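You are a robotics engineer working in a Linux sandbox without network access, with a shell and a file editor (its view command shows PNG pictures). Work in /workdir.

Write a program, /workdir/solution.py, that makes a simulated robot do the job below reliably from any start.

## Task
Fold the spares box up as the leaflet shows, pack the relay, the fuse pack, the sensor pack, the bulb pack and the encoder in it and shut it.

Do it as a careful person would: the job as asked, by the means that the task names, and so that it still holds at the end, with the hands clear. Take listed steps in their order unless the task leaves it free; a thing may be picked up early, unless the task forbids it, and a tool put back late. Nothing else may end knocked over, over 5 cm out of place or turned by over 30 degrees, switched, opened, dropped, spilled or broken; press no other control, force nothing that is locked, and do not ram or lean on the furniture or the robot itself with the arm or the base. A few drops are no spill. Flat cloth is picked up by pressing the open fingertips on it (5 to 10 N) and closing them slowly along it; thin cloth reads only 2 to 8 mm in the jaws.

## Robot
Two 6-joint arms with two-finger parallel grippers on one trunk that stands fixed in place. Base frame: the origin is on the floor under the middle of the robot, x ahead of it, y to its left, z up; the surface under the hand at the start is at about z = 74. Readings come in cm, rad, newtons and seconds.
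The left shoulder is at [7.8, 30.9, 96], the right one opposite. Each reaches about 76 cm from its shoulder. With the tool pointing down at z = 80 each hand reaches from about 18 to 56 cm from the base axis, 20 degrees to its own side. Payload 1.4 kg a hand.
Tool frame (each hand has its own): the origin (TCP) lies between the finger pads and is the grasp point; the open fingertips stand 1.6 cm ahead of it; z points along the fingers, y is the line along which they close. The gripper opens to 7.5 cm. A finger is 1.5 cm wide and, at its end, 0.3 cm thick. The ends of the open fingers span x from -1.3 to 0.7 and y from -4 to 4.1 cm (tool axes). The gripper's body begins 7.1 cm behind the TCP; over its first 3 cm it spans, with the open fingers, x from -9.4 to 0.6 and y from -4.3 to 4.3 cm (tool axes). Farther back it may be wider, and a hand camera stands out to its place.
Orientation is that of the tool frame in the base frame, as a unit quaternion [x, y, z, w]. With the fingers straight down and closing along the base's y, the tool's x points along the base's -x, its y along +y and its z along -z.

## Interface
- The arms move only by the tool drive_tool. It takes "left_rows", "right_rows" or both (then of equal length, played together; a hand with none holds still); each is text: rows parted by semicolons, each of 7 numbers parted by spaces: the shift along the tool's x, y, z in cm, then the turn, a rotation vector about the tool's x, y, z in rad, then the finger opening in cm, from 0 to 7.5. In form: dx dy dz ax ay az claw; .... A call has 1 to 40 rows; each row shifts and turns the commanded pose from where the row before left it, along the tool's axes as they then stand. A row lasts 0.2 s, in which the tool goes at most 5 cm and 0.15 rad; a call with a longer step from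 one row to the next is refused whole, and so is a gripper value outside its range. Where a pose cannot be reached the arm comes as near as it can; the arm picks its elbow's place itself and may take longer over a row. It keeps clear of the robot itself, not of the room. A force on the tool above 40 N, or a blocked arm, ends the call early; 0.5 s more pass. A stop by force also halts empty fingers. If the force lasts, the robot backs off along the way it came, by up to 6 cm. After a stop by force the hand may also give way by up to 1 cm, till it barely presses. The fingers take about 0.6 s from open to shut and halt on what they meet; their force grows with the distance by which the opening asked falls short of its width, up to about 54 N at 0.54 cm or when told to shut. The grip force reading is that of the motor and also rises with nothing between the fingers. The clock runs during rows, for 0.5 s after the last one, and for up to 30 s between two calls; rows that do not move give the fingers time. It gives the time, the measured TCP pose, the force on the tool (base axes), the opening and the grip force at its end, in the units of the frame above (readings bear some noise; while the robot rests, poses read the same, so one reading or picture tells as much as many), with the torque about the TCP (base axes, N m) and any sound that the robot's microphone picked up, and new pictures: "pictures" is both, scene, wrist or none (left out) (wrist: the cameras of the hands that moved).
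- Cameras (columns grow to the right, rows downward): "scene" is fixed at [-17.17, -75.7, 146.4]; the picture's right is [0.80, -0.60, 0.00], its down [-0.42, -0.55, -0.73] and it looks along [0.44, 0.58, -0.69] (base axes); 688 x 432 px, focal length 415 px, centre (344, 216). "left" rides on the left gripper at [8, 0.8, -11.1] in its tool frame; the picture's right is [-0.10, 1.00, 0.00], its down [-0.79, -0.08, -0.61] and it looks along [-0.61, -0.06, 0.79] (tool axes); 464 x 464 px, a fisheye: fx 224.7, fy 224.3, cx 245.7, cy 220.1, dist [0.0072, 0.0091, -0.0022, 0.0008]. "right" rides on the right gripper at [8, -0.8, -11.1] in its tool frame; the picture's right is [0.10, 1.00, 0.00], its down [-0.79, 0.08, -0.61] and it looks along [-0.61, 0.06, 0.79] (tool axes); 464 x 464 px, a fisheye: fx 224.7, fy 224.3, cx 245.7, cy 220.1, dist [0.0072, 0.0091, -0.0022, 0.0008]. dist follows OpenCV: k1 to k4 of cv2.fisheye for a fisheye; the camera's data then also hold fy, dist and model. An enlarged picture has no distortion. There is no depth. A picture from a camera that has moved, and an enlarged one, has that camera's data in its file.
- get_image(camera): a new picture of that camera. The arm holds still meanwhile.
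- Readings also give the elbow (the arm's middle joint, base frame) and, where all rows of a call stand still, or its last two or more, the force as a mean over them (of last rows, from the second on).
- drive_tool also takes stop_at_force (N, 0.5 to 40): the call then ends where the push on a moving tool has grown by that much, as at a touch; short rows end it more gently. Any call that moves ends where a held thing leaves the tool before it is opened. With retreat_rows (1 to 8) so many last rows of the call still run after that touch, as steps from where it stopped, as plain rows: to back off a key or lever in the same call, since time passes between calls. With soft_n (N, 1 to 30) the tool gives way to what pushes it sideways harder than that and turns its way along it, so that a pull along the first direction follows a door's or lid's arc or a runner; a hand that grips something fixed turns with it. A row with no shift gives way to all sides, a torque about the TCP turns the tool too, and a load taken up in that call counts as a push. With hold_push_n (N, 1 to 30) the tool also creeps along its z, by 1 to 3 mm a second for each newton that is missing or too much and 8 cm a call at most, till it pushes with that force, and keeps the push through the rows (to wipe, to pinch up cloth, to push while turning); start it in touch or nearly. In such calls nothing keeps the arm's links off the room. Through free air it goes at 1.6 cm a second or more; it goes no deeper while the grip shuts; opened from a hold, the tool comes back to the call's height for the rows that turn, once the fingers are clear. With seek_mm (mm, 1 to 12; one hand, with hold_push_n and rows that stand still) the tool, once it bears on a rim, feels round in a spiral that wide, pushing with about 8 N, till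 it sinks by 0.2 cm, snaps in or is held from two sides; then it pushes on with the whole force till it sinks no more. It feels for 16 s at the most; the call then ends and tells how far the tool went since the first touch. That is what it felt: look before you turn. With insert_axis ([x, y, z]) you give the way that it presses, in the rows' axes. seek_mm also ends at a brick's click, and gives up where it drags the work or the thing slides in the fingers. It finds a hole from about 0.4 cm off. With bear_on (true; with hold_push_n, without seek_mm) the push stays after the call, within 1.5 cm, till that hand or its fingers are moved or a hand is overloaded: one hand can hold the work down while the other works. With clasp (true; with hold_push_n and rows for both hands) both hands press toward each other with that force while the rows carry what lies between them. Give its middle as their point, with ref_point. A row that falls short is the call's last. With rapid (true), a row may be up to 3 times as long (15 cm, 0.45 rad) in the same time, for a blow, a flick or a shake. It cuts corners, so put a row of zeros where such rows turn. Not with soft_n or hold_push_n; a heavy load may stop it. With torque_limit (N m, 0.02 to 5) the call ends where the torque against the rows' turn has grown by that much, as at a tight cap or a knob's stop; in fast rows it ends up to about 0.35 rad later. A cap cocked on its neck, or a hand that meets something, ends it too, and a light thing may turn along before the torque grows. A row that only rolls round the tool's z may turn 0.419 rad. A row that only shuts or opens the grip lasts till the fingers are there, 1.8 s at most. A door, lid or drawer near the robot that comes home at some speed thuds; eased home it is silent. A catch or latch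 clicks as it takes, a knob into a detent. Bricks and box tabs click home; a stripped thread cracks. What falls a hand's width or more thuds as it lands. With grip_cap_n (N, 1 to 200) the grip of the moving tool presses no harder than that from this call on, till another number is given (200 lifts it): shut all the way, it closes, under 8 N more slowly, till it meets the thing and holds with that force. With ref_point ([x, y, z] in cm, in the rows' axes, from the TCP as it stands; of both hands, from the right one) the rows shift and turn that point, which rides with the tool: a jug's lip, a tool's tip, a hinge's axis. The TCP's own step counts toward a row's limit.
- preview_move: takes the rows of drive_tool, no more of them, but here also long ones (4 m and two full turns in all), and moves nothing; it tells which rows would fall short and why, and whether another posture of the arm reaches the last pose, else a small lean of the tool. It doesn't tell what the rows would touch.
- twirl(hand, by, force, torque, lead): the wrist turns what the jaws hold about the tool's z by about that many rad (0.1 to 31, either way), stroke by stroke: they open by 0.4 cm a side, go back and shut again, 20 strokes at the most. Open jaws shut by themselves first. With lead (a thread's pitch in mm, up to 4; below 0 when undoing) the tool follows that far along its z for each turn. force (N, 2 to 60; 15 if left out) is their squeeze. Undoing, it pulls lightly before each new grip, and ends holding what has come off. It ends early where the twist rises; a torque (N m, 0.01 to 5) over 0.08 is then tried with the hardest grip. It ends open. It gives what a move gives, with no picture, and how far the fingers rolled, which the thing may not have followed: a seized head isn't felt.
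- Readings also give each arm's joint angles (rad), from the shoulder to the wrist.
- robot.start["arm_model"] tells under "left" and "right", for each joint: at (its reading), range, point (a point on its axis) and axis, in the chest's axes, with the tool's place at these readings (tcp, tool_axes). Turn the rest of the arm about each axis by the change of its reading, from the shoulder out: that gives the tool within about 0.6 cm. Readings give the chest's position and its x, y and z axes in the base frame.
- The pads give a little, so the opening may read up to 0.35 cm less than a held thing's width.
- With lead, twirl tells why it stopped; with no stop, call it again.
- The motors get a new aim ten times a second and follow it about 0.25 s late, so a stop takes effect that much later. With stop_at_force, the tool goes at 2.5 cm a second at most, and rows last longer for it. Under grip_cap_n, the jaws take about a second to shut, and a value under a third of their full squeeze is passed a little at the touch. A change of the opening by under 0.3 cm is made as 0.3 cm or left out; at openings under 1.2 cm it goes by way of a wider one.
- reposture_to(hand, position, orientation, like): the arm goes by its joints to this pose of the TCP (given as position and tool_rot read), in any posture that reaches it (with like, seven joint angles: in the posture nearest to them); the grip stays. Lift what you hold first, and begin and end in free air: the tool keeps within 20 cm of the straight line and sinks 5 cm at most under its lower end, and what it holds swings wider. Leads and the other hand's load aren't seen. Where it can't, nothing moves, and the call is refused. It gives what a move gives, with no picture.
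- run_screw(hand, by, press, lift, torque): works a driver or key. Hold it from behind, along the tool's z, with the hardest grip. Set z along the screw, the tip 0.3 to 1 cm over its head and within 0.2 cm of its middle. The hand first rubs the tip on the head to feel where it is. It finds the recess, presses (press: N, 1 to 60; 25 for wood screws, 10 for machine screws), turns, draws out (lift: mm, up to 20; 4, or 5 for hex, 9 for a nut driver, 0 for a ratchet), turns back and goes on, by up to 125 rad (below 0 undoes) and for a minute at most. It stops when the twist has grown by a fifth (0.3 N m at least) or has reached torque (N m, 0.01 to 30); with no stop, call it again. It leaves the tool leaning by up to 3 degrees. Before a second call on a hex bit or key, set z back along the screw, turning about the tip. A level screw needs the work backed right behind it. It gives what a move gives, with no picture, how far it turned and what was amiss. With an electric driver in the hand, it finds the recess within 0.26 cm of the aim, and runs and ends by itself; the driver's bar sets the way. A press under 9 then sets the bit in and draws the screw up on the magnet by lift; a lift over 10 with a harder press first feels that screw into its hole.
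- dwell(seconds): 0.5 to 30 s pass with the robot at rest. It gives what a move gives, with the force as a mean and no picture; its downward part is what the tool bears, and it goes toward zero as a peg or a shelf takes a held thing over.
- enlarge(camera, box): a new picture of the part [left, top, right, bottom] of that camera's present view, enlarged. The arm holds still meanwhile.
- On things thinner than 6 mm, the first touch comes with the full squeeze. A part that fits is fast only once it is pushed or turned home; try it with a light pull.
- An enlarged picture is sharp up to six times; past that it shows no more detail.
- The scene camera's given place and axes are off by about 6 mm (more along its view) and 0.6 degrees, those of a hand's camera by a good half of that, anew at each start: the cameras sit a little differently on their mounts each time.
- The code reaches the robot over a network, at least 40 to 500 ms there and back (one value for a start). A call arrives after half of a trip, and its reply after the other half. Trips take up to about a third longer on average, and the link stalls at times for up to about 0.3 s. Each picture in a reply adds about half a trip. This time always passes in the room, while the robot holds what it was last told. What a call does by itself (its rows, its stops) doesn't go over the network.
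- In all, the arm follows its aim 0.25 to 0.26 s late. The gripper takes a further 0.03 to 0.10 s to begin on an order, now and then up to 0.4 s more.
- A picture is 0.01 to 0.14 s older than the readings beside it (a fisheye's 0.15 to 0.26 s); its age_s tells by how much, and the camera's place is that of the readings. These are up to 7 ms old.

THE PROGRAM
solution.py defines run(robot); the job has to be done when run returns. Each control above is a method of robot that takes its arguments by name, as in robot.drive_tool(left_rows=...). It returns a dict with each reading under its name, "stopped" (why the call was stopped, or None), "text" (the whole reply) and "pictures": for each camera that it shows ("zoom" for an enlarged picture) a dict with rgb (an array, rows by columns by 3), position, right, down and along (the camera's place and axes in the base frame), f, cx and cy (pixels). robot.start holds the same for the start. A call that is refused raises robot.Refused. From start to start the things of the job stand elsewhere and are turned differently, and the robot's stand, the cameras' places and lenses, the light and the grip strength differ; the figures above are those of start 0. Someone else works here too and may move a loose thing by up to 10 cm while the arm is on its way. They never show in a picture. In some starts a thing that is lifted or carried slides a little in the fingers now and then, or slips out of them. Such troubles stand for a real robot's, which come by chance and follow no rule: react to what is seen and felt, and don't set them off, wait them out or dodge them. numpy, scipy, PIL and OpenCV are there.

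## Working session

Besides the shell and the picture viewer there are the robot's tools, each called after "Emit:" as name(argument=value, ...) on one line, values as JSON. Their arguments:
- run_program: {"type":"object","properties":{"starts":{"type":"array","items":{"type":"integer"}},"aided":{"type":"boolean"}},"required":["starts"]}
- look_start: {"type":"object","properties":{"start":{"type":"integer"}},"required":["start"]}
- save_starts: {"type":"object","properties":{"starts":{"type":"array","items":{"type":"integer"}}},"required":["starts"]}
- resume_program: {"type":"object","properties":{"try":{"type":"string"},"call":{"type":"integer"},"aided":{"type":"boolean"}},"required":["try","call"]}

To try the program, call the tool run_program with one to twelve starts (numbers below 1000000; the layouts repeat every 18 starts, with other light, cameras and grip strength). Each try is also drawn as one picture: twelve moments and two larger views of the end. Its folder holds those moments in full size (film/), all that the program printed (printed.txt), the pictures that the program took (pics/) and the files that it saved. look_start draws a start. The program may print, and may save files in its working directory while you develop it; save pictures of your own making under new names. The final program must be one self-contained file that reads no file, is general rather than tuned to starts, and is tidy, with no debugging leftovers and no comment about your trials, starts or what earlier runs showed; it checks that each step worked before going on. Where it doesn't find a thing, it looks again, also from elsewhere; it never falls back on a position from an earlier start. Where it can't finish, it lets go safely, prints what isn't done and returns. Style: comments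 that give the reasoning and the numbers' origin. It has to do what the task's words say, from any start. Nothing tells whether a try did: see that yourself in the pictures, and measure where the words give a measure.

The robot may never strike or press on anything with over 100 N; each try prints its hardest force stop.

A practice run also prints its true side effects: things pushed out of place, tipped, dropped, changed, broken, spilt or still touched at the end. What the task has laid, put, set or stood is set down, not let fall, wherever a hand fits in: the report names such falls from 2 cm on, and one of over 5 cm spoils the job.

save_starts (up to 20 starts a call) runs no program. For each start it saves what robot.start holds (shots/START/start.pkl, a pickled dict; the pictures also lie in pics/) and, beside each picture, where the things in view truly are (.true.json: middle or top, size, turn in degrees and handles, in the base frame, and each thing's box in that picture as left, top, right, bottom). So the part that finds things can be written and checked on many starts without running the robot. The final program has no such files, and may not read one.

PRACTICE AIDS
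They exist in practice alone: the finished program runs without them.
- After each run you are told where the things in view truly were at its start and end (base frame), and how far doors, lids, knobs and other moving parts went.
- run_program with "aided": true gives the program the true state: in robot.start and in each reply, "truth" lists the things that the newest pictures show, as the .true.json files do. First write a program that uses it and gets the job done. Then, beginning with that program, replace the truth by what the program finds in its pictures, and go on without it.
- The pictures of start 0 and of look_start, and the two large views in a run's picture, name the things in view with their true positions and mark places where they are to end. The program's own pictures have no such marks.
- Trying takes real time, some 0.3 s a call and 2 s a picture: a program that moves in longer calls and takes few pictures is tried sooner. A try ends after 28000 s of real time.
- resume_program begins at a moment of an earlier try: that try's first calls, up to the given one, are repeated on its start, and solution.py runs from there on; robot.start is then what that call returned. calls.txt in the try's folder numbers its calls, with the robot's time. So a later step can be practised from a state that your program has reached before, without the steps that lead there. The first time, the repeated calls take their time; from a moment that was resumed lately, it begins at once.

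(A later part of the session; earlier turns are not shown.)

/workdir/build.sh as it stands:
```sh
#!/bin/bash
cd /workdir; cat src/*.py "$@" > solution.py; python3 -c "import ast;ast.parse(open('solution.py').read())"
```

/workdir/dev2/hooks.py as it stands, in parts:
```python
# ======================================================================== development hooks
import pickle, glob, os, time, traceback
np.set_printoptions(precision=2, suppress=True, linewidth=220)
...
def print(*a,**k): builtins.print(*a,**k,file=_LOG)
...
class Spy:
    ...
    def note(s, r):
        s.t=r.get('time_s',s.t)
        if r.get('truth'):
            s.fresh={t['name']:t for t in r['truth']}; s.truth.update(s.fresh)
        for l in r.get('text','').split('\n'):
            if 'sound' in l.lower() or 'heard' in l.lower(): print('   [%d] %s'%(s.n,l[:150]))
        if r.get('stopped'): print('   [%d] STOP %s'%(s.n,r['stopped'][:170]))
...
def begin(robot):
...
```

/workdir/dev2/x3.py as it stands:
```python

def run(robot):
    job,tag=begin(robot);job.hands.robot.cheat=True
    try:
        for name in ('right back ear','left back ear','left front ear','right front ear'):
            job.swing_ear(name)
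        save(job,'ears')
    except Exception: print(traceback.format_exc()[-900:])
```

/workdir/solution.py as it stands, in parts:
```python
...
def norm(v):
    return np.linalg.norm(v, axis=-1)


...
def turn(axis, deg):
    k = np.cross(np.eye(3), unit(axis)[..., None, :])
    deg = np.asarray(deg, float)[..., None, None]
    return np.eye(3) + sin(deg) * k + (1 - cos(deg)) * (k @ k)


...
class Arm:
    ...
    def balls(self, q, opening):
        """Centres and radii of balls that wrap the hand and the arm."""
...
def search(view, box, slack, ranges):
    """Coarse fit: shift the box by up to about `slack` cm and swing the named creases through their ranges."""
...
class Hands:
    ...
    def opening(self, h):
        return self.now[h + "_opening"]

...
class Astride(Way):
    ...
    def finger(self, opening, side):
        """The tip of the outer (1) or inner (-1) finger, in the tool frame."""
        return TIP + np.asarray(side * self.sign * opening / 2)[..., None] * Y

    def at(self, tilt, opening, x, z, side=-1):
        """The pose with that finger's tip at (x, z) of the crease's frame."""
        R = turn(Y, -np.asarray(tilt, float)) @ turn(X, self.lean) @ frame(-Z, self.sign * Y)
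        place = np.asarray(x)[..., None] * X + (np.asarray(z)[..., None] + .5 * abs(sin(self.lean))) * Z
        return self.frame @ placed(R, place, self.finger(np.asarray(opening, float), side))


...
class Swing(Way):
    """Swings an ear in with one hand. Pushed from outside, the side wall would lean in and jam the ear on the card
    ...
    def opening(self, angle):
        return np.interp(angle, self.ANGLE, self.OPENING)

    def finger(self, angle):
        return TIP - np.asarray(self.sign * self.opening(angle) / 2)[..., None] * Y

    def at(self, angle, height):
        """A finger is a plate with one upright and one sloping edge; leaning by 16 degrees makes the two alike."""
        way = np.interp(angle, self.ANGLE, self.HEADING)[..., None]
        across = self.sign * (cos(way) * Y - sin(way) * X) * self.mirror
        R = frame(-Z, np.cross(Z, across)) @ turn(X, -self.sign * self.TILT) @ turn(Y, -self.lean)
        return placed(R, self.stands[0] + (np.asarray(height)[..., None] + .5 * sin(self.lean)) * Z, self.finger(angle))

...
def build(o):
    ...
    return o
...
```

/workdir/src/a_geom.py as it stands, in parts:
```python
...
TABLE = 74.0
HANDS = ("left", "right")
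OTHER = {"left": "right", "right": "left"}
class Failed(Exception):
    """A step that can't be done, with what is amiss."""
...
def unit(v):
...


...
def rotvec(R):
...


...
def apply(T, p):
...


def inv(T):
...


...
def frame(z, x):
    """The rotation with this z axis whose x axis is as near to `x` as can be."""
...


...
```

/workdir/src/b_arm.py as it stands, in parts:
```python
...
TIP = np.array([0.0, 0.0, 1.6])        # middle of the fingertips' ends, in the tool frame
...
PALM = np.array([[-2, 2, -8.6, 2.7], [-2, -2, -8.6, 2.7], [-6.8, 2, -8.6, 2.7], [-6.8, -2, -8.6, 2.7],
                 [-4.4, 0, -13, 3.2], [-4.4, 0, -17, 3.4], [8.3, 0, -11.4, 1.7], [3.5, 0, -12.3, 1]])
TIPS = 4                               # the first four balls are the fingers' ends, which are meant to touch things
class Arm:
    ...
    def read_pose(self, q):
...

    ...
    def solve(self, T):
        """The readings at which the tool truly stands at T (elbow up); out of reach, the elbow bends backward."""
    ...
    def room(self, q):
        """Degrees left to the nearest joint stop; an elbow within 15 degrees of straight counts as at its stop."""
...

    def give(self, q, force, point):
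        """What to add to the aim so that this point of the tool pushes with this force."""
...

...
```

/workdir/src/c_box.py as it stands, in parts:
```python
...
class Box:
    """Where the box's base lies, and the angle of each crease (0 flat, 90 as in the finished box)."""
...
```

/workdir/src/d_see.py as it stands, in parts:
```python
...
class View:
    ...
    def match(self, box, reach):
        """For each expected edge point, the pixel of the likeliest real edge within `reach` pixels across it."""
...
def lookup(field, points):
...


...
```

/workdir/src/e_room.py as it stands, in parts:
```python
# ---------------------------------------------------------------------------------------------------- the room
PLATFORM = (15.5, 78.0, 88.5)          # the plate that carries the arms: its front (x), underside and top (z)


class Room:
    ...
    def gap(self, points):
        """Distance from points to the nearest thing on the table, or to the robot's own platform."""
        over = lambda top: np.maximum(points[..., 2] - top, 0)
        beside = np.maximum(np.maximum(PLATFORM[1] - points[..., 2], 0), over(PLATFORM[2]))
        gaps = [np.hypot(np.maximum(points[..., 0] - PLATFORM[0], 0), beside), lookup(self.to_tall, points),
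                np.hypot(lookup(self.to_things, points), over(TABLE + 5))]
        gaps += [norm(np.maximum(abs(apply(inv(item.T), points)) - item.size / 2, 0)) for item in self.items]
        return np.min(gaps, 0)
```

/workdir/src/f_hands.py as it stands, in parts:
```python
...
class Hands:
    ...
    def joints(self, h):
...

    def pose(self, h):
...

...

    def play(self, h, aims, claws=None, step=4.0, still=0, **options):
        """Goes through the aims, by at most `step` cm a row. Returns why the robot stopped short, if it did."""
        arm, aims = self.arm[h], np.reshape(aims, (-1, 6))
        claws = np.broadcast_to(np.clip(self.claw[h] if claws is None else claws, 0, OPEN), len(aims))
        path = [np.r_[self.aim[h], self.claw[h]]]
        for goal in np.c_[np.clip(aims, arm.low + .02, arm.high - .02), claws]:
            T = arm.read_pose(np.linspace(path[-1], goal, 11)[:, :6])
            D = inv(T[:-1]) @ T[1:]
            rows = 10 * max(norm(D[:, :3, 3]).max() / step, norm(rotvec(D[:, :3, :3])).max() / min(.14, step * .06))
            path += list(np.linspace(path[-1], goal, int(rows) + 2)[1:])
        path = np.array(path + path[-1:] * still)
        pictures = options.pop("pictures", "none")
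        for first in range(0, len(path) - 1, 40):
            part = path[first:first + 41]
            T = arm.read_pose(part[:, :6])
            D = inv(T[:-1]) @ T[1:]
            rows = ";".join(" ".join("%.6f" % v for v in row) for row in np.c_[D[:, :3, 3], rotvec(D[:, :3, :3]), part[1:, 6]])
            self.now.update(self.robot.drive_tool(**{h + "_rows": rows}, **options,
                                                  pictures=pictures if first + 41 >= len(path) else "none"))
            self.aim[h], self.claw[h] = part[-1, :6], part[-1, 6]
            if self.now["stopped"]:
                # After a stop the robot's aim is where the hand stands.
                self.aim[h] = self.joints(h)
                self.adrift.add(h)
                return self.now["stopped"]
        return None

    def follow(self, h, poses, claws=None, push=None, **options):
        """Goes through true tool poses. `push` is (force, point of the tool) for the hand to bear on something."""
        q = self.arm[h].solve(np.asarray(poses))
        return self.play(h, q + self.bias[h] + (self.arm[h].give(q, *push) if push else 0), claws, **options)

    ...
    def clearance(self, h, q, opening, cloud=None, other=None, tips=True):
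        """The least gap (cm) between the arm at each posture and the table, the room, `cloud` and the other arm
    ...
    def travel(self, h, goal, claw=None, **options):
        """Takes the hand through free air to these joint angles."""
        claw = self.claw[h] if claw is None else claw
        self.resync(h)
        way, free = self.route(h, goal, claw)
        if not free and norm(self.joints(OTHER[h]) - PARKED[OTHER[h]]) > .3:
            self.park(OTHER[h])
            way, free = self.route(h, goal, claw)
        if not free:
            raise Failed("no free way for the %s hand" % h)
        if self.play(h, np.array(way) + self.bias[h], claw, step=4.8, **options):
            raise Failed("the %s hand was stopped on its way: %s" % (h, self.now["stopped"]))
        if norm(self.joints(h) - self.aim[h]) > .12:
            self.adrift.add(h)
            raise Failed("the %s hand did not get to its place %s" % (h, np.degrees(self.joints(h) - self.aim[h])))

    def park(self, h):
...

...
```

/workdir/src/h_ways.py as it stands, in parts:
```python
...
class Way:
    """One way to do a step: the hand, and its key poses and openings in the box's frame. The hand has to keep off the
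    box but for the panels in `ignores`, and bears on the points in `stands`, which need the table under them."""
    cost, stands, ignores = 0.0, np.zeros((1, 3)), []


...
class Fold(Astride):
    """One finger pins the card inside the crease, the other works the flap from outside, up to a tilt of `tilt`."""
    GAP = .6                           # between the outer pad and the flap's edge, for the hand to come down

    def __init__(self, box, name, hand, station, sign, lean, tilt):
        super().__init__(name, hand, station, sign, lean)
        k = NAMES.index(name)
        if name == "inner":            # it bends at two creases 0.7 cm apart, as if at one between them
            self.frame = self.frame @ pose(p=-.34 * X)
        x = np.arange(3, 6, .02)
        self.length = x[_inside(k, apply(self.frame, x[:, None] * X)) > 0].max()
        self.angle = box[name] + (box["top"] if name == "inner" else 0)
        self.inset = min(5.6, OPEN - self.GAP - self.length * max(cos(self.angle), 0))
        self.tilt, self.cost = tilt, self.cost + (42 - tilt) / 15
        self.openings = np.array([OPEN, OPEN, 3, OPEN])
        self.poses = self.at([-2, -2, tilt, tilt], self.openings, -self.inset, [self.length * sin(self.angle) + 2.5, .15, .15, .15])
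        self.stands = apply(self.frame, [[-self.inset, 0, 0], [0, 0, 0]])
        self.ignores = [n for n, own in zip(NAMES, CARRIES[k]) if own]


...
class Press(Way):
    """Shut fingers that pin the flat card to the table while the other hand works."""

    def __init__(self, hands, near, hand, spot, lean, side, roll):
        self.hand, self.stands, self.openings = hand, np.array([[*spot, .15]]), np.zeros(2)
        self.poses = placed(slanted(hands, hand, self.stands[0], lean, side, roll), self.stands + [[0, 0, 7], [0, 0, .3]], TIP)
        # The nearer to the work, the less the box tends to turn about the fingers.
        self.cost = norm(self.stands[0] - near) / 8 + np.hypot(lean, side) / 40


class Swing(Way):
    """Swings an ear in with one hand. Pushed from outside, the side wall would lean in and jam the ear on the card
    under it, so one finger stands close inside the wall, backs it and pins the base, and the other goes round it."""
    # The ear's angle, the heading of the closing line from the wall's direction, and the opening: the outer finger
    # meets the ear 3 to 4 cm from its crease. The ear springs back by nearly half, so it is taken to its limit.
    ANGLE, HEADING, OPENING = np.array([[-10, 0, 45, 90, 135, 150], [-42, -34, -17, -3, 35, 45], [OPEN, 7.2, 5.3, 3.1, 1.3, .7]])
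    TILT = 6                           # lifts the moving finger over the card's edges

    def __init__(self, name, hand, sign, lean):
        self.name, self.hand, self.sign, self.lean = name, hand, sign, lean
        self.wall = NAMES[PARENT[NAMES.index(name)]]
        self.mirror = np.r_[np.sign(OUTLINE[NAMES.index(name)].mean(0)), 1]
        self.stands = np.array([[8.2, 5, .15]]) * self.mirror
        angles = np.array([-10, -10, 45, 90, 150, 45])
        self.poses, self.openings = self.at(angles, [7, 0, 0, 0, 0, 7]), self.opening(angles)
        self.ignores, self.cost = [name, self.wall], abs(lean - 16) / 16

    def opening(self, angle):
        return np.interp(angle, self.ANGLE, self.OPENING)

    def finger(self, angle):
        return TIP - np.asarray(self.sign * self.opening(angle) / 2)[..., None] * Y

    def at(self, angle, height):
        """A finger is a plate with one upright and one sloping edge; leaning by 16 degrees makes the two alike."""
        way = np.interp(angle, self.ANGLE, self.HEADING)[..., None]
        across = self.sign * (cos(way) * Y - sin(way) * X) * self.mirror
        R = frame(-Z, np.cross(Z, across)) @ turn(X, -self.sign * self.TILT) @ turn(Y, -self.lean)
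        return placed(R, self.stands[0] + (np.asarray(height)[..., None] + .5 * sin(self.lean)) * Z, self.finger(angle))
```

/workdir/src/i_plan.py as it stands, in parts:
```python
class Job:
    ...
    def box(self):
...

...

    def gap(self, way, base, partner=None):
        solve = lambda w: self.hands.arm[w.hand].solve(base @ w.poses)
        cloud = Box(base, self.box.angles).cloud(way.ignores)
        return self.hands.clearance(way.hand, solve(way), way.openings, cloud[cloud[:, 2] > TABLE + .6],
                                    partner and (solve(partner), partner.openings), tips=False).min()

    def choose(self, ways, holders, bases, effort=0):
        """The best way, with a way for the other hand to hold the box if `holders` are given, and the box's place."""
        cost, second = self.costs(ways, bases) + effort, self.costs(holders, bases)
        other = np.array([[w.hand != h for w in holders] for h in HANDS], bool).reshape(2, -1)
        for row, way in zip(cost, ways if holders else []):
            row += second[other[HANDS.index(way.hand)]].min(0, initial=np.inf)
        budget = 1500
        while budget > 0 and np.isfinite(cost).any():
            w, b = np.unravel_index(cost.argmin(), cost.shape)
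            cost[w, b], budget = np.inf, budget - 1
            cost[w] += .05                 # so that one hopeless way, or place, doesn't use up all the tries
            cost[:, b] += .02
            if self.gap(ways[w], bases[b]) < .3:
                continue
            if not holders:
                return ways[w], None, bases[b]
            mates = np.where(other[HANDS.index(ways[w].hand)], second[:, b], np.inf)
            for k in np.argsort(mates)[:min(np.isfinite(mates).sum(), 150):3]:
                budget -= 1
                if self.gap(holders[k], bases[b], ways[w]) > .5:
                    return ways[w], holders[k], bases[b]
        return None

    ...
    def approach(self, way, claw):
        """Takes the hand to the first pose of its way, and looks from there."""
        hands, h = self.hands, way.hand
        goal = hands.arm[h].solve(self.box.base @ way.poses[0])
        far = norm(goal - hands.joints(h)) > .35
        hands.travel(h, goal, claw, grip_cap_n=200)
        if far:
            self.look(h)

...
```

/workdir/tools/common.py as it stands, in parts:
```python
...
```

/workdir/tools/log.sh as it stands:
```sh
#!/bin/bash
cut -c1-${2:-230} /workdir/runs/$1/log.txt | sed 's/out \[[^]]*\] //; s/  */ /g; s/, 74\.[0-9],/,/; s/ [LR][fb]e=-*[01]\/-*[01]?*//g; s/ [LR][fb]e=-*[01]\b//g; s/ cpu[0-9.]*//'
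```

Emit:
resume_program(try="020_start17", call=95)

```text
start 17: the program ran to its end; ended at 220 s after 2 calls; force stops 0; side effects: none; picture: runs/023_start17/film.png
truly, at the start (base frame, cm): spares box middle [39.9, -12.5, 74.1], turned 154.0 degrees; relay middle [29.3, 21.8, 75.1], turned 90.0 degrees; spares box inside top [39.8, -12.7, 74.3], turned 154.0 degrees; fuse pack middle [22.9, 12.3, 74.9], turned 36.0 degrees; sensor pack middle [33.9, 12.2, 75.1], turned 84.0 degrees; bulb pack middle [66.1, 18.2, 75.0], turned -96.0 degrees; encoder middle [55.9, 17.6, 75.2], turned 4.0 degrees; spares box right side middle [29.0, -7.2, 74.1], turned to 0.0 degrees (shut 90.0, open 0.0); processor middle [41.1, 28.2, 76.0], turned -90.0 degrees; processor fan middle [30.1, 31.0, 74.7], turned -90.0 degrees; spares box right front ear middle [33.8, 2.4, 74.1], turned to -0.0 degrees (shut 90.0, open 0.0); spares box right back ear middle [24.4, -16.6, 74.1], turned to 0.0 degrees (shut 90.0, open 0.0); coin cell middle [47.1, 28.2, 76.0], turned -90.0 degrees; spares box front wall middle [44.5, -3.0, 74.1], turned to -0.0 degrees (shut 90.0, open 0.0); spares box back wall middle [35.2, -22.0, 74.1], turned to -0.0 degrees (shut 90.0, open 0.0); spares box wall top middle [45.7, -0.6, 74.1], turned to -0.0 degrees (shut 90.0, open 0.0)
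truly, at the end (base frame, cm): spares box middle [38.6, -12.4, 74.1], turned 154.0 degrees; relay middle [29.3, 21.8, 75.1], turned 90.0 degrees; spares box inside top [38.6, -12.5, 74.3], turned 154.0 degrees; fuse pack middle [22.9, 12.3, 74.9], turned 36.0 degrees; sensor pack middle [33.9, 12.2, 75.1], turned 84.0 degrees; bulb pack middle [66.1, 18.2, 75.0], turned -96.0 degrees; encoder middle [55.9, 17.6, 75.2], turned 4.0 degrees; heat sink middle [30.1, 42.0, 75.5], turned -90.0 degrees; red memory module middle [40.4, 39.2, 76.4], turned -90.0 degrees; red memory module middle [44.4, 39.2, 76.4], turned -90.0 degrees; processor fan middle [30.1, 31.0, 74.7], turned -90.0 degrees; spares box lid flap middle [25.3, -39.5, 74.1], turned to 0.0 degrees (shut 90.0, open 0.0); yellow power module middle [48.4, 39.2, 76.6], turned 0.0 degrees; processor middle [41.1, 28.2, 76.0], turned -90.0 degrees; blue graphics card middle [52.4, 39.2, 77.7], turned 180.0 degrees; parts holder middle [46.6, 36.0, 75.3], turned -90.0 degrees
truly, parts that move: spares box right side turns from 90 (shut) to 0 (open) degrees: 0 at the start, 0 to 72.1 on the way, 72.1 at the end; spares box right front ear turns from 90 (shut) to 0 (open) degrees: -0 at the start, -0 to -0 on the way, -0 at the end; spares box right back ear turns from 90 (shut) to 0 (open) degrees: 0 at the start, -1.1 to 0 on the way, -1.1 at the end; spares box front wall turns from 90 (shut) to 0 (open) degrees: -0 at the start, -0 to 0.2 on the way, 0.2 at the end; spares box back wall turns from 90 (shut) to 0 (open) degrees: -0 at the start, -0 to -0 on the way, -0 at the end; spares box wall top turns from 90 (shut) to 0 (open) degrees: -0 at the start, -0 to -0 on the way, -0 at the end; spares box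 left side turns from 90 (shut) to 0 (open) degrees: 70.2 at the start, 70.2 to 70.2 on the way, 70.2 at the end; spares box left back ear turns from 90 (shut) to 0 (open) degrees: -0.4 at the start, -0.4 to -0.4 on the way, -0.4 at the end
```

```bash
cd /workdir && cat runs/023_start17/log.txt | cut -c1-900
```

```text
restored /workdir/runs/020_start17/ck_95_sides.pkl 0.000
{'stopped': None, 'every row is in reach': '', 'pictures': {}}
every row is in reach
[4.25 4.06 2.8  2.57 2.36 2.15 1.63 1.2  0.99 1.   1.21] [31 20 20 20 20 20 20 20 20 20 20]
[[-64.  61.  61.  50.  -9.  -1.]
 [-64.  61.  60.  49.  -7.  -9.]
 [-62.  61.  61.  48.  -5. -24.]
 [-61.  61.  62.  47.  -4. -28.]
 [-61.  60.  63.  46.  -4. -32.]
 [-60.  59.  64.  45.  -3. -36.]
 [-60.  59.  66.  44.  -2. -44.]
 [-60.  57.  68.  43.   0. -54.]
 [-59.  56.  70.  43.   2. -64.]
 [-59.  55.  73.  42.   3. -73.]
 [-59.  54.  75.  42.   5. -83.]]
```

```bash
cd /workdir && cat > dev2/x4.py <<'EOF'

def rows_of(arm,q):
    T=arm.read_pose(q);D=inv(T[:-1])@T[1:]
    return ";".join(" ".join("%.6f" % v for v in row) for row in np.c_[D[:, :3, 3], rotvec(D[:, :3, :3]), np.full(len(D),7.5)])
def run(robot):
    job,tag=begin(robot);H=job.hands;spy=H.robot
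    rng=np.random.default_rng(1);out=[]
    try:
        H.travel('left',H.arm['left'].solve(pose(frame(-Z,-X),[35,25,90])))
        H.travel('right',H.arm['right'].solve(pose(frame(-Z,-X),[35,-8,82])))
        for mode in ('arm','plat'):
          for h in HANDS:
            arm=H.arm[h];n=0
            while n<30:
                if mode=='arm': p=apply(H.pose(OTHER[h]),[0,0,-rng.uniform(0,25)])+rng.normal(size=3)*4
                else: p=np.array([rng.uniform(12,20),(1 if h=='left' else -1)*rng.uniform(5,50),rng.uniform(68,84)])
                R=frame(unit([rng.normal()*.4,rng.normal()*.4,-1]),rng.normal(size=3))
                g=arm.solve(pose(R,p))
                if arm.room(g)<5: continue
                q=np.linspace(H.aim[h],g,41);n+=1
                r=spy.preview_move(**{h+'_rows':rows_of(arm,q)})
                out.append((mode,h,q,H.aim[OTHER[h]],r['text']))
                if n<3: print(r['text'][:600])
        pickle.dump(out,open('prev.pkl','wb'))
    except Exception: print(traceback.format_exc()[-900:])
EOF
./build.sh dev2/hooks.py dev2/x4.py
```

```text
(no output)
```

Emit:
resume_program(try="017_start17", call=34)

```text
start 17: the program ran to its end; ended at 123 s after 122 calls; force stops 0; side effects: none; picture: runs/024_start17/film.png
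truly, at the start (base frame, cm): spares box middle [39.9, -12.5, 74.1], turned 154.0 degrees; relay middle [29.3, 21.8, 75.1], turned 90.0 degrees; spares box inside top [39.8, -12.7, 74.3], turned 154.0 degrees; fuse pack middle [22.9, 12.3, 74.9], turned 36.0 degrees; sensor pack middle [33.9, 12.2, 75.1], turned 84.0 degrees; bulb pack middle [66.1, 18.2, 75.0], turned -96.0 degrees; encoder middle [55.9, 17.6, 75.2], turned 4.0 degrees; spares box right side middle [29.0, -7.2, 74.1], turned to 0.0 degrees (shut 90.0, open 0.0); processor middle [41.1, 28.2, 76.0], turned -90.0 degrees; processor fan middle [30.1, 31.0, 74.7], turned -90.0 degrees; spares box right front ear middle [33.8, 2.4, 74.1], turned to -0.0 degrees (shut 90.0, open 0.0); spares box right back ear middle [24.4, -16.6, 74.1], turned to 0.0 degrees (shut 90.0, open 0.0); coin cell middle [47.1, 28.2, 76.0], turned -90.0 degrees; spares box front wall middle [44.5, -3.0, 74.1], turned to -0.0 degrees (shut 90.0, open 0.0); spares box back wall middle [35.2, -22.0, 74.1], turned to -0.0 degrees (shut 90.0, open 0.0); spares box wall top middle [45.7, -0.6, 74.1], turned to -0.0 degrees (shut 90.0, open 0.0)
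truly, at the end (base frame, cm): spares box middle [39.9, -12.5, 74.1], turned 154.0 degrees; relay middle [29.3, 21.8, 75.1], turned 90.0 degrees; spares box inside top [39.8, -12.7, 74.3], turned 154.0 degrees; fuse pack middle [22.9, 12.3, 74.9], turned 36.0 degrees; sensor pack middle [33.9, 12.2, 75.1], turned 84.0 degrees; bulb pack middle [66.1, 18.2, 75.0], turned -96.0 degrees; encoder middle [55.9, 17.6, 75.2], turned 4.0 degrees; spares box right side middle [29.0, -7.2, 74.1], turned to 0.0 degrees (shut 90.0, open 0.0); spares box front wall middle [44.5, -3.0, 74.1], turned to -0.0 degrees (shut 90.0, open 0.0); spares box right front ear middle [33.8, 2.4, 74.1], turned to -0.0 degrees (shut 90.0, open 0.0); spares box wall top middle [45.7, -0.6, 74.1], turned to -0.0 degrees (shut 90.0, open 0.0); processor middle [41.1, 28.2, 76.0], turned -90.0 degrees; spares box back wall middle [35.2, -22.0, 74.1], turned to -0.0 degrees (shut 90.0, open 0.0); spares box right back ear middle [24.4, -16.6, 74.1], turned to 0.0 degrees (shut 90.0, open 0.0); spares box inner wall middle [46.9, 1.9, 74.1], turned to 0.0 degrees (shut 90.0, open 0.0); processor fan middle [30.1, 31.0, 74.7], turned -90.0 degrees
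truly, parts that move: spares box right side turns from 90 (shut) to 0 (open) degrees: 0 at the start, 0 to 0 on the way, 0 at the end; spares box right front ear turns from 90 (shut) to 0 (open) degrees: -0 at the start, -0 to -0 on the way, -0 at the end; spares box right back ear turns from 90 (shut) to 0 (open) degrees: 0 at the start, 0 to 0 on the way, 0 at the end; spares box front wall turns from 90 (shut) to 0 (open) degrees: -0 at the start, -0 to -0 on the way, -0 at the end; spares box back wall turns from 90 (shut) to 0 (open) degrees: -0 at the start, -0 to -0 on the way, -0 at the end; spares box wall top turns from 90 (shut) to 0 (open) degrees: -0 at the start, -0 to -0 on the way, -0 at the end; spares box inner wall turns from 90 (shut) to 0 (open) degrees: 0 at the start, 0 to 0 on the way, 0 at the end; spares box left front ear turns from 90 (shut) to 0 (open) degrees: -0 at the start, -0 to -0 on the way, -0 at the end
```

```bash
cd /workdir && cat runs/024_start17/log.txt | cut -c1-600 | head -20
```

```text
restored /workdir/runs/017_start17/ck_34_survey.pkl 0.000
left hand would fall short: row 23, 24, 25, 26, 27, 28, 29, 30, 31, 32, 33, 34, 35, 36, 37, 38, 39, 40 (row 23: the arm would meet the other arm; short by 0.7 cm and 0.017 rad; no clear posture reaches the last pose from here; it does with the tool turned by [0.0, -0.489, -0.175] rad about the base axes)
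left hand would fall short: row 27, 28, 29, 30, 31, 32, 33, 34, 35, 36, 37, 38, 39, 40 (row 27: the arm would meet the other arm; short by 1.0 cm and 0.07 rad; no clear posture reaches the last pose from here; it does with the tool turned by [0.0, -0.524, 0.087] rad about the base axes)
right hand would fall short: row 40 (row 40: the arm would meet the other arm; short by 0.4 cm and 0.017 rad; no clear posture reaches the last pose from here; it does with the tool turned by [0.262, -0.035, 0.052] rad about the base axes)
right hand would fall short: row 39, 40 (row 39: the arm would meet the other arm; short by 0.5 cm and 0.017 rad; no clear posture reaches the last pose from here; it does with the tool turned by [0.175, 0.122, 0.157] rad about the base axes)
left hand would fall short: row 39, 40 (row 39: the arm would meet the robot's body; short by 0.6 cm and 0.035 rad; no clear posture reaches the last pose from here; it does with the tool turned by [-0.262, -0.052, -0.017] rad about the base axes)
left hand would fall short: row 37, 38, 39, 40 (row 37: the arm would meet the robot's body; short by 0.5 cm and 0.052 rad; no clear posture reaches the last pose from here)
right hand would fall short: row 34, 35, 36, 37, 38, 39, 40 (row 34: the arm would meet the robot's body; short by 0.6 cm and 0.017 rad; no clear posture reaches the last pose from here)
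right hand would fall short: row 19, 20, 21, 22, 23, 24, 25, 26, 27, 28, 29, 30, 31, 32, 33, 34, 35, 36, 37, 38, 39, 40 (row 19: the arm would meet the robot's body; short by 0.3 cm and 0.017 rad; no clear posture reaches the last pose from here)
```

```bash
cd /workdir/tools && cat > t4.py <<'EOF'
from common import *
import os,re;os.chdir('/tmp')
exec(open('/workdir/solution.py').read());print=builtins.print
H=build(pickle.load(open('/workdir/runs/017_start17/ck_34_survey.pkl','rb'))[6])
for a in H.arm.values(): a.cal[:]=0
res={}
for mode,h,q,q2,text in pickle.load(open('/workdir/runs/024_start17/prev.pkl','rb')):
    m=re.search(r'\(row (\d+): ([^;]*)',text);k=int(m.group(1)) if m else 40
    why=m.group(2)[-10:] if m else 'ok'
    c,r=H.arm[h].balls(q[:k+1],7.5);c2,r2=H.arm[OTHER[h]].balls(q2,7.5)
    if mode=='arm':
        g=norm(c[:,:,None]-c2)-r[:,None]-r2;j=k if m else g.min((1,2)).argmin()
        res.setdefault((mode,why),[]).append((round(g[j].min(),1),*np.unravel_index(g[j].argmin(),g[j].shape)))
    else:
        g=np.hypot(np.maximum(c[...,0]-15.5,0),np.maximum(np.maximum(78-c[...,2],0),c[...,2]-88.5))-r;j=k if m else g.min(1).argmin()
        b=g[j].argmin();res.setdefault((mode,why),[]).append((round(g[j].min(),1),b,*c[j,b].round()))
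for k,v in res.items(): print(k,' '.join('%.1f:%s'%(x[0],','.join('%d'%y for y in x[1:])) for x in sorted(v)))
EOF
python3 t4.py
```

```text
('arm', ' other arm') -4.2:14,15 -3.1:6,17 -3.1:12,15 -2.9:13,14 -2.9:14,8 -2.7:5,14 -2.6:4,16 -2.3:16,21 -2.2:13,18 -2.2:17,20 -2.1:5,7 -2.1:6,18 -2.0:3,6 -1.9:9,10 -1.8:12,20 -1.7:6,15 -1.6:7,12 -1.6:15,9 -1.5:3,10 -1.4:4,20 -1.3:7,11 -1.0:3,10 -1.0:13,18 -1.0:22,23 -0.9:22,20 -0.9:22,27 -0.7:13,14 -0.6:12,19 -0.5:13,19 -0.5:17,22 -0.5:22,22 -0.4:9,22 -0.4:13,22 -0.3:0,19 -0.3:13,22 -0.3:22,23 -0.2:13,22 -0.2:13,22 -0.1:1,6 -0.1:7,22 -0.1:13,19 -0.1:13,22 0.0:13,23 0.1:13,22 0.1:22,23 0.2:12,23 0.2:22,22 0.6:13,24
('arm', 'ok') -3.2:4,15 -3.1:4,15 -2.9:13,15 -2.9:17,20 -2.4:14,9 -2.3:17,20 -2.1:5,5 -1.1:9,12 -1.0:2,5 -0.8:13,20 0.7:2,25 2.2:7,20
('plat', "bot's body") -3.7:22,15,54,87 -2.7:14,15,49,88 -1.7:20,8,14,86 -1.7:20,11,-8,87 -1.7:20,12,-45,88 -1.7:20,12,42,87 -1.7:20,15,22,87 -1.7:20,15,55,86 -1.5:20,8,42,89 -1.5:20,13,4,89 -1.3:12,16,46,88 -1.2:7,16,23,88 -1.2:13,16,-44,87 -1.1:14,17,-7,79 -1.0:15,17,-44,88 -0.8:18,18,-43,78 -0.8:20,10,-1,89 -0.7:9,16,28,88 -0.5:5,16,12,86 -0.4:20,11,39,90 -0.2:7,17,-40,86 -0.1:5,16,10,89 -0.0:9,17,39,87 0.2:4,17,46,88 0.2:5,17,20,79 0.2:8,17,-29,86 0.2:9,17,15,80 0.2:20,11,-8,90 0.2:20,17,-12,89 0.2:20,17,29,85 0.3:4,17,-2,82 0.3:8,17,-7,86 0.3:9,17,19,84 0.3:12,17,39,81 0.3:20,17,-15,86 0.3:20,18,-14,83 0.3:20,18,24,83 0.4:1,17,-13,84 0.4:8,17,-33,88 0.4:8,17,-8,79 0.5:1,17,27,79 0.5:8,17,14,84 0.5:13,18,-40,83 0.5:15,18,-39,77 0.6:1,17,6,81 0.6:4,17,-18,78 0.6:8,18,-5,86 0.6:9,18,13,84 0.7:1,17,7,81 0.7:20,18,-11,83 0.8:0,17,22,80 0.8:4,18,45,84 1.0:1,17,-23,82 1.0:20,18,-32,83 1.3:20,13,-28,92
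('plat', 'ok') -3.7:22,15,-63,85 -1.7:15,16,-48,89 -1.7:20,15,-42,88 -1.7:20,15,-25,87 0.6:20,18,19,87
```

```bash
cd /workdir && python3 - <<'EOF'
s=open('src/e_room.py').read()
s=s.replace('''PLATFORM = (15.5, 78.0, 88.5)          # the plate that carries the arms: its front (x), underside and top (z)
''','''def to_platform(points):
    """Distance to the plate that carries the arms (up to x = 15.5, z from 78 to 88.5), less the 1 cm that the robot
    itself keeps from it."""
    return np.hypot(np.maximum(points[..., 0] - 15.5, 0), np.maximum(abs(points[..., 2] - 83.25) - 5.25, 0)) - 1
''')
s=s.replace('''        over = lambda top: np.maximum(points[..., 2] - top, 0)
        beside = np.maximum(np.maximum(PLATFORM[1] - points[..., 2], 0), over(PLATFORM[2]))
        gaps = [np.hypot(np.maximum(points[..., 0] - PLATFORM[0], 0), beside), lookup(self.to_tall, points),
                np.hypot(lookup(self.to_things, points), over(TABLE + 5))]
''','''        gaps = [to_platform(points), lookup(self.to_tall, points),
                np.hypot(lookup(self.to_things, points), np.maximum(points[..., 2] - TABLE - 5, 0))]
''')
open('src/e_room.py','w').write(s)
s=open('src/h_ways.py').read()
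s=s.replace('''    box but for the panels in `ignores`, and bears on the points in `stands`, which need the table under them."""
    cost, stands, ignores = 0.0, np.zeros((1, 3)), []''','''    box but for the panels in `ignores`, and bears with `force` on the points in `stands`, which need the table under
    them."""
    cost, force, stands, ignores = 0.0, 0.0, np.zeros((1, 3)), []''')
s=s.replace('''    GAP = .6   ''','''    force = 28.0
    GAP = .6   ''')
s=s.replace('''    TILT = 6   ''','''    force = 28.0
    TILT = 6   ''')
s=s.replace('''while the other hand works."""
''','''while the other hand works."""
    force = 22.0
''')
open('src/h_ways.py','w').write(s)
s=open('src/i_plan.py').read()
i=s.index('    def gap(self');j=s.index('    def choose')
s=s[:i]+'''    def gap(self, way, base, partner=None):
        """The least room that a way leaves. The robot keeps its aims off itself, and a push puts them some cm aside."""
        def postures(w):
            q = self.hands.arm[w.hand].solve(base @ w.poses)
            return np.vstack([q, q + self.hands.arm[w.hand].give(q, -w.force * Z, TIP)]), np.tile(w.openings, 2)

        arm, (q, openings), count = self.hands.arm[way.hand], postures(way), len(way.poses)
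        cloud = Box(base, self.box.angles).cloud(way.ignores)
        centres, radii = arm.balls(q, openings)
        gap = min((to_platform(centres) - radii).min(), (np.minimum(q - arm.low, arm.high - q).min() - .02) * 20,
                  self.hands.clearance(way.hand, q[:count], way.openings, cloud[cloud[:, 2] > TABLE + .6], tips=False).min())
        if partner and gap > 0:
            others, sizes = self.hands.arm[partner.hand].balls(*postures(partner))
            gap = min(gap, (norm(centres[..., None, None, :] - others) - sizes - radii[:, None, None]).min() - 1)
        return gap

'''+s[j:]
s=s.replace('''        goal = hands.arm[h].solve(self.box.base @ way.poses[0])
        far = norm''','''        goal = hands.arm[h].solve(self.box.base @ way.poses[0])
        hands.park(OTHER[h])
        far = norm''')
open('src/i_plan.py','w').write(s)
s=open('dev2/hooks.py').read()
s=s.replace('''            if 'sound' in l.lower() or 'heard' in l.lower(): print('   [%d] %s'%(s.n,l[:150]))''','''            if l and not re.match(r'(left_|right_|time_s|chest|picture|truth|stopped)',l): print('   [%d] %s'%(s.n,l[:170]))''').replace('import pickle,','import re, pickle,')
open('dev2/hooks.py','w').write(s)
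EOF
./build.sh dev2/hooks.py dev2/x3.py
```

```text
(no output)
```

Emit:
resume_program(try="020_start17", call=95, aided=true)

```text
start 17: the program ran to its end; ended at 258 s after 27 calls; force stops 0; side effects: none; picture: runs/025_start17/film.png
truly, at the start (base frame, cm): spares box middle [39.9, -12.5, 74.1], turned 154.0 degrees; relay middle [29.3, 21.8, 75.1], turned 90.0 degrees; spares box inside top [39.8, -12.7, 74.3], turned 154.0 degrees; fuse pack middle [22.9, 12.3, 74.9], turned 36.0 degrees; sensor pack middle [33.9, 12.2, 75.1], turned 84.0 degrees; bulb pack middle [66.1, 18.2, 75.0], turned -96.0 degrees; encoder middle [55.9, 17.6, 75.2], turned 4.0 degrees; spares box right side middle [29.0, -7.2, 74.1], turned to 0.0 degrees (shut 90.0, open 0.0); processor middle [41.1, 28.2, 76.0], turned -90.0 degrees; processor fan middle [30.1, 31.0, 74.7], turned -90.0 degrees; spares box right front ear middle [33.8, 2.4, 74.1], turned to -0.0 degrees (shut 90.0, open 0.0); spares box right back ear middle [24.4, -16.6, 74.1], turned to 0.0 degrees (shut 90.0, open 0.0); coin cell middle [47.1, 28.2, 76.0], turned -90.0 degrees; spares box front wall middle [44.5, -3.0, 74.1], turned to -0.0 degrees (shut 90.0, open 0.0); spares box back wall middle [35.2, -22.0, 74.1], turned to -0.0 degrees (shut 90.0, open 0.0); spares box wall top middle [45.7, -0.6, 74.1], turned to -0.0 degrees (shut 90.0, open 0.0)
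truly, at the end (base frame, cm): spares box middle [38.8, -12.0, 74.2], turned 174.0 degrees; relay middle [29.3, 21.8, 75.1], turned 90.0 degrees; spares box inside top [38.7, -12.1, 74.3], turned 174.0 degrees; fuse pack middle [22.9, 12.3, 74.9], turned 36.0 degrees; sensor pack middle [32.6, 13.0, 75.1], turned 59.0 degrees; bulb pack middle [66.1, 18.2, 75.0], turned -96.0 degrees; encoder middle [55.9, 17.6, 75.2], turned 4.0 degrees; spares box lid middle [36.7, -32.5, 74.1], turned to 0.0 degrees (shut 90.0, open 0.0); spares box lid flap middle [35.8, -42.0, 74.1], turned to 0.0 degrees (shut 90.0, open 0.0); spares box right lid wing middle [25.7, -31.7, 74.2], turned to 0.2 degrees (shut 90.0, open 0.0); spares box right back ear middle [28.6, -21.2, 76.8], turned to 26.4 degrees (shut 90.0, open 0.0); spares box back wall middle [37.7, -22.5, 74.2], turned to -0.0 degrees (shut 90.0, open 0.0); spares box left lid wing middle [47.7, -33.9, 74.2], turned to 0.1 degrees (shut 90.0, open 0.0); spares box left back ear middle [48.2, -23.5, 76.4], turned to -0.5 degrees (shut 90.0, open 0.0); spares box right side middle [28.4, -10.9, 76.4], turned to 71.9 degrees (shut 90.0, open 0.0); spares box left side middle [49.2, -13.0, 76.4], turned to 69.7 degrees (shut 90.0, open 0.0)
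truly, parts that move: spares box right side turns from 90 (shut) to 0 (open) degrees: 0 at the start, 0 to 88.5 on the way, 71.9 at the end; spares box right front ear turns from 90 (shut) to 0 (open) degrees: -0 at the start, -1 to -0 on the way, -0.7 at the end; spares box right back ear turns from 90 (shut) to 0 (open) degrees: 0 at the start, -1.1 to 56.2 on the way, 26.4 at the end; spares box front wall turns from 90 (shut) to 0 (open) degrees: -0 at the start, -0 to 0.4 on the way, 0.1 at the end; spares box back wall turns from 90 (shut) to 0 (open) degrees: -0 at the start, -0.4 to 0.3 on the way, -0 at the end; spares box wall top turns from 90 (shut) to 0 (open) degrees: -0 at the start, -0 to -0 on the way, -0 at the end; spares box left side turns from 90 (shut) to 0 (open) degrees: 70.2 at the start, 69.7 to 89.6 on the way, 69.7 at the end; spares box left back ear turns from 90 (shut) to 0 (open) degrees: -0.4 at the start, -0.5 to -0.4 on the way, -0.5 at the end
```

```bash
cd /workdir && tools/log.sh 025_start17 | head -60
```

```text
 [0] right joints allow a turn about the tool's z of: [2.967, -1.222]
restored /workdir/runs/020_start17/ck_95_sides.pkl 0.000
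draw left side right 4 -1 0 [ 39.79 -10.38] 161.19768037386063
 [96] right joints allow a turn about the tool's z of: [2.967, -1.222]
 [97] right joints allow a turn about the tool's z of: [2.967, -1.222]
 [98] right joints allow a turn about the tool's z of: [2.967, -1.222]
 [99] right joints allow a turn about the tool's z of: [2.967, -1.222]
 [100] right joints allow a turn about the tool's z of: [2.967, -1.222]
 [101] right joints allow a turn about the tool's z of: [3.142, -1.047]
 [102] right joints allow a turn about the tool's z of: [3.142, -1.047]
 [103] right joints allow a turn about the tool's z of: [3.142, -1.047]
 drawn: in [1.2 4.01 2.16] tilt -0.2 op 0.18 g60 F [-8 -3 2]
 [104] right joints allow a turn about the tool's z of: [3.142, -1.047]
 [105] right joints allow a turn about the tool's z of: [3.142, -1.047]
 look[105 230s] r ok d [-0.16 -0.37 0.01] -0.6 at [ 40. -10.1] 161 true (40.7, -10.2, 161.0, 0) Rside=72/72? Lside=71/70
right back ear right -1 8
 [106] right joints allow a turn about the tool's z of: [0.349, -3.84]
 [107] right joints allow a turn about the tool's z of: [0.349, -3.84]
 look[107 235s] r ok d [ 0.26 -0.01 -0.06] 0.1 at [ 39.7 -10. ] 161 true (40.7, -10.2, 161.0, 0) Rside=71/72 Lside=71/70
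 [108] right joints allow a turn about the tool's z of: [0.349, -3.84]
 [109] right joints allow a turn about the tool's z of: [0.349, -3.316]
 [110] right joints allow a turn about the tool's z of: [0.349, -3.84]
 [111] right joints allow a turn about the tool's z of: [0.349, -3.316]
 [112] right joints allow a turn about the tool's z of: [0.349, -3.316]
 [113] right joints allow a turn about the tool's z of: [0.349, 0.0]
 [114] right hand out of reach, approached as far as the arm can: row 3 (row 3: the arm would meet the robot's body; short by 0.5 cm and 0.07 rad)
 [114] right joints allow a turn about the tool's z of: [0.524, 0.0]
 45 [ 0.76 0.96 -0.63] 6.85 0 [ 1.91 -0.72 -19.39] T[114 243s] (40.7, -10.2, 161.0, 0) Rbe=9 Rside=76 Lside=70
 [115] right hand out of reach, approached as far as the arm can: row 1 (row 1: the arm would meet the robot's body; short by 0.8 cm and 0.087 rad)
 [115] right joints allow a turn about the tool's z of: [0.524, 0.0]
 90 [ 0.84 0.98 -0.58] 5.11 1 [ 0.43 0.08 -32.87] T[115 245s] (40.7, -10.2, 161.0, 0) Rbe=26 Rside=83 Lside=70
 [116] right hand out of reach, approached as far as the arm can: row 1 (row 1: the arm would meet the robot's body; short by 0.2 cm and 0.07 rad)
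 [116] right joints allow a turn about the tool's z of: [0.524, 0.0]
 112 [ 0.98 1.14 -0.61] 3.26 5 [ -0.99 0.33 -51.45] T[116 246s] (40.6, -10.3, 161.0, 0) Rbe=54 Rside=86 Lside=70
 [117] right hand out of reach, approached as far as the arm can: row 1 (row 1: the arm would meet the robot's body; short by 0.1 cm and 0.087 rad)
 [117] right joints allow a turn about the tool's z of: [0.524, 0.0]
 135 [ 0.92 1.25 -0.6 ] 3.07 15 [ -1.18 0.25 -70.63] T[117 247s] (40.6, -10.3, 161.0, 0) Rbe=56 Rside=87 Lside=70
 [118] right hand out of reach, approached as far as the arm can: row 1 (row 1: the arm would meet the robot's body; short by 0.2 cm and 0.087 rad)
 [118] right joints allow a turn about the tool's z of: [0.524, 0.0]
 150 [ 1.05 1.3 -0.6 ] 2.92 17 [ -1.11 0.16 -80.58] T[118 248s] (40.6, -10.3, 161.0, 0) Rbe=56 Rside=88 Lside=70
 [119] right hand out of reach, approached as far as the arm can: row 7 (row 7: joint 6 at its end (1 is at the shoulder); short by 0.2 cm and 0.105 rad)
 [119] right joints allow a turn about the tool's z of: [0.0, -3.491]
 [120] right joints allow a turn about the tool's z of: [0.0, -4.363]
 [121] right joints allow a turn about the tool's z of: [0.0, -4.363]
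 look[121 253s] r ok d [1.36 2.32 0.06] 13.5 at [ 37.7 -11.7] 174 true (38.8, -12.0, 174.0, 0) Rside=73/72 Rbe=25/26 Lside=71/70
left back ear right -1 16
 [122] right joints allow a turn about the tool's z of: [2.094, -2.269]
Traceback (most recent call last):
 File "solution.py", line 1260, in run
 job.swing_ear(name)
 ~~~~~~~~~~~~~^^^^^^
 File "solution.py", line 1078, in swing_ear
 self.approach(way, OPEN)
 ~~~~~~~~~~~~~^^^^^^^^^^^
 File "solution.py", line 1032, in approach
 hands.travel(h, goal, claw, grip_cap_n=200)
 ~~~~~~~~~~~~^^^^^^^^^^^^^^^^^^^^^^^^^^^^^^^
 File "solution.py", line 704, in travel
 raise Failed("the %s hand did not get to its place %s" % (h, np.degrees(self.joints(h) - self.aim[h])))
<run_path>.Failed: the right hand did not get to its place [-14.89 -30.38 30.5 3.85 -23.12 31.38]
```

```bash
cd /workdir/tools && cat > t4.py <<'EOF'
from common import *
import os,re;os.chdir('/tmp')
exec(open('/workdir/solution.py').read());print=builtins.print
job=build(pickle.load(open('/workdir/runs/020_start17/ck_95_sides.pkl','rb'))[6]);H=job.hands
base=pose(turn(Z,161),[39.7,-10,74.15]);w=Swing('right back ear','right',-1,8);arm=H.arm['right']
a=np.array([-10,0,22,45,90,150]);q=arm.solve(base@w.at(a,-.5));aim=q+H.bias['right']+arm.give(q,-28*Z,w.finger(a))
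print(np.degrees(aim).round(),np.degrees(H.bias['right']))
for cal in (1,0):
    arm.cal*=cal
    c,r=arm.balls(aim,w.opening(a));g=to_platform(c)-r
    print(g.min(1),g.argmin(1),c[1,g[1].argmin()],apply(arm.read_pose(aim),TIP)[1])
EOF
python3 t4.py
```

```text
[[ 33.  31. 133.  32. -10.  91.]
 [ 33.  32. 132.  31. -11.  83.]
 [ 33.  32. 131.  29. -12.  74.]
 [ 33.  33. 129.  28. -12.  66.]
 [ 34.  35. 126.  25. -11.  53.]
 [ 39.  35. 127.  18.  -5.  10.]] [ 0.29  0.44 -0.28 -0.11  0.25  0.25]
[1.57 0.94 0.69 0.48 0.43 0.19] [ 5 20 20 20 20 20] [19.14 -7.99 82.28] [ 23.21 -17.86  71.52]
[1.52 0.85 0.65 0.5  0.55 0.74] [20 20 20 20 20 20] [19.05 -7.96 82.59] [ 23.21 -17.86  71.52]
```

```bash
cd /workdir && python3 - <<'EOF'
s=open('src/b_arm.py').read()
s=s.replace("[8.3, 0, -11.4, 1.7], [3.5, 0, -12.3, 1]])","[8.3, 1.2, -11.4, 1.9], [8.3, -1.2, -11.4, 1.9], [3.5, 0, -12.3, 1]])")
open('src/b_arm.py','w').write(s)
s=open('src/i_plan.py').read()
s=s.replace("gap = min((to_platform(centres) - radii).min(),","gap = min((to_platform(centres) - radii).min() - 1,")
open('src/i_plan.py','w').write(s)
s=open('src/f_hands.py').read()
s=s.replace('''    def play(self, h, aims, claws=None, step=4.0, still=0, **options):
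        """Goes through the aims, by at most `step` cm a row. Returns why the robot stopped short, if it did."""
        arm, aims = self.arm[h], np.reshape(aims, (-1, 6))
''','''    def play(self, h, postures, claws=None, lead=0, step=4.0, still=0, **options):
        """Goes through the postures, with the aim `lead` beyond each, by at most `step` cm a row. Returns why the
        robot stopped short, if it did."""
        arm, aims = self.arm[h], np.reshape(postures + lead, (-1, 6))
''')
s=s.replace('''            if self.now["stopped"]:
                # After a stop the robot's aim is where the hand stands.
                self.aim[h] = self.joints(h)
                self.adrift.add(h)
                return self.now["stopped"]
''','''            if self.now["stopped"] or "out of reach" in self.now["text"]:
                # After a stop the robot's aim is where the hand stands; short of a pose, it still has its lead.
                self.aim[h] = self.joints(h) + (0 if self.now["stopped"] else np.broadcast_to(lead, aims.shape)[-1])
                self.adrift.add(h)
                return self.now["stopped"] or "out of reach"
''')
s=s.replace("return self.play(h, q + self.bias[h] + (self.arm[h].give(q, *push) if push else 0), claws, **options)","return self.play(h, q, claws, self.bias[h] + (self.arm[h].give(q, *push) if push else 0), **options)")
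s=s.replace('''        if self.play(h, np.array(way) + self.bias[h], claw, step=4.8, **options):
            raise Failed("the %s hand was stopped on its way: %s" % (h, self.now["stopped"]))
''','''        stopped = self.play(h, np.array(way), claw, self.bias[h], step=4.8, **options)
        if stopped:
            raise Failed("the %s hand was stopped on its way: %s" % (h, stopped))
''')
open('src/f_hands.py','w').write(s)
s=open('dev2/hooks.py').read()
s=s.replace("(left_|right_|time_s","(left_|right_|(left|right) joints allow|time_s")
open('dev2/hooks.py','w').write(s)
EOF
./build.sh dev2/hooks.py dev2/x3.py
```

```text
(no output)
```

Emit:
resume_program(try="020_start17", call=95, aided=true)

```text
start 17: the program ran to its end; ended at 359 s after 83 calls; force stops 0; side effects: none; picture: runs/026_start17/film.png
truly, at the start (base frame, cm): spares box middle [39.9, -12.5, 74.1], turned 154.0 degrees; relay middle [29.3, 21.8, 75.1], turned 90.0 degrees; spares box inside top [39.8, -12.7, 74.3], turned 154.0 degrees; fuse pack middle [22.9, 12.3, 74.9], turned 36.0 degrees; sensor pack middle [33.9, 12.2, 75.1], turned 84.0 degrees; bulb pack middle [66.1, 18.2, 75.0], turned -96.0 degrees; encoder middle [55.9, 17.6, 75.2], turned 4.0 degrees; spares box right side middle [29.0, -7.2, 74.1], turned to 0.0 degrees (shut 90.0, open 0.0); processor middle [41.1, 28.2, 76.0], turned -90.0 degrees; processor fan middle [30.1, 31.0, 74.7], turned -90.0 degrees; spares box right front ear middle [33.8, 2.4, 74.1], turned to -0.0 degrees (shut 90.0, open 0.0); spares box right back ear middle [24.4, -16.6, 74.1], turned to 0.0 degrees (shut 90.0, open 0.0); coin cell middle [47.1, 28.2, 76.0], turned -90.0 degrees; spares box front wall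 middle [44.5, -3.0, 74.1], turned to -0.0 degrees (shut 90.0, open 0.0); spares box back wall middle [35.2, -22.0, 74.1], turned to -0.0 degrees (shut 90.0, open 0.0); spares box wall top middle [45.7, -0.6, 74.1], turned to -0.0 degrees (shut 90.0, open 0.0)
truly, at the end (base frame, cm): spares box middle [39.3, -12.6, 74.1], turned 160.0 degrees; relay middle [29.3, 21.8, 75.1], turned 90.0 degrees; spares box inside top [39.3, -12.8, 74.3], turned 160.0 degrees; fuse pack middle [22.9, 12.3, 74.9], turned 36.0 degrees; sensor pack middle [33.9, 12.2, 75.1], turned 84.0 degrees; bulb pack middle [66.1, 18.2, 75.0], turned -96.0 degrees; encoder middle [55.9, 17.6, 75.2], turned 4.0 degrees; spares box right front ear middle [34.9, -1.9, 77.4], turned to 74.5 degrees (shut 90.0, open 0.0); spares box right side middle [29.5, -9.1, 76.4], turned to 70.6 degrees (shut 90.0, open 0.0); spares box front wall middle [42.9, -2.6, 74.2], turned to 0.5 degrees (shut 90.0, open 0.0); spares box wall top middle [43.8, -0.1, 74.2], turned to -0.0 degrees (shut 90.0, open 0.0); spares box inner wall middle [44.7, 2.5, 74.2], turned to 0.0 degrees (shut 90.0, open 0.0); spares box right back ear middle [29.0, -17.8, 77.3], turned to 78.2 degrees (shut 90.0, open 0.0); spares box left front ear middle [50.0, -7.0, 77.5], turned to 68.5 degrees (shut 90.0, open 0.0); spares box back wall middle [35.8, -22.6, 74.1], turned to 0.0 degrees (shut 90.0, open 0.0); spares box left side middle [49.4, -16.2, 76.4], turned to 65.9 degrees (shut 90.0, open 0.0)
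truly, parts that move: spares box right side turns from 90 (shut) to 0 (open) degrees: 0 at the start, 0 to 89.9 on the way, 70.6 at the end; spares box right front ear turns from 90 (shut) to 0 (open) degrees: -0 at the start, -1 to 141.7 on the way, 74.5 at the end; spares box right back ear turns from 90 (shut) to 0 (open) degrees: 0 at the start, -1.1 to 144.7 on the way, 78.2 at the end; spares box front wall turns from 90 (shut) to 0 (open) degrees: -0 at the start, -0 to 0.5 on the way, 0.5 at the end; spares box back wall turns from 90 (shut) to 0 (open) degrees: -0 at the start, -0.4 to 0.7 on the way, 0 at the end; spares box wall top turns from 90 (shut) to 0 (open) degrees: -0 at the start, -0 to -0 on the way, -0 at the end; spares box left side turns from 90 (shut) to 0 (open) degrees: 70.2 at the start, 65.9 to 89.4 on the way, 65.9 at the end; spares box left back ear turns from 90 (shut) to 0 (open) degrees: -0.4 at the start, -0.4 to 127.5 on the way, 67.2 at the end
```

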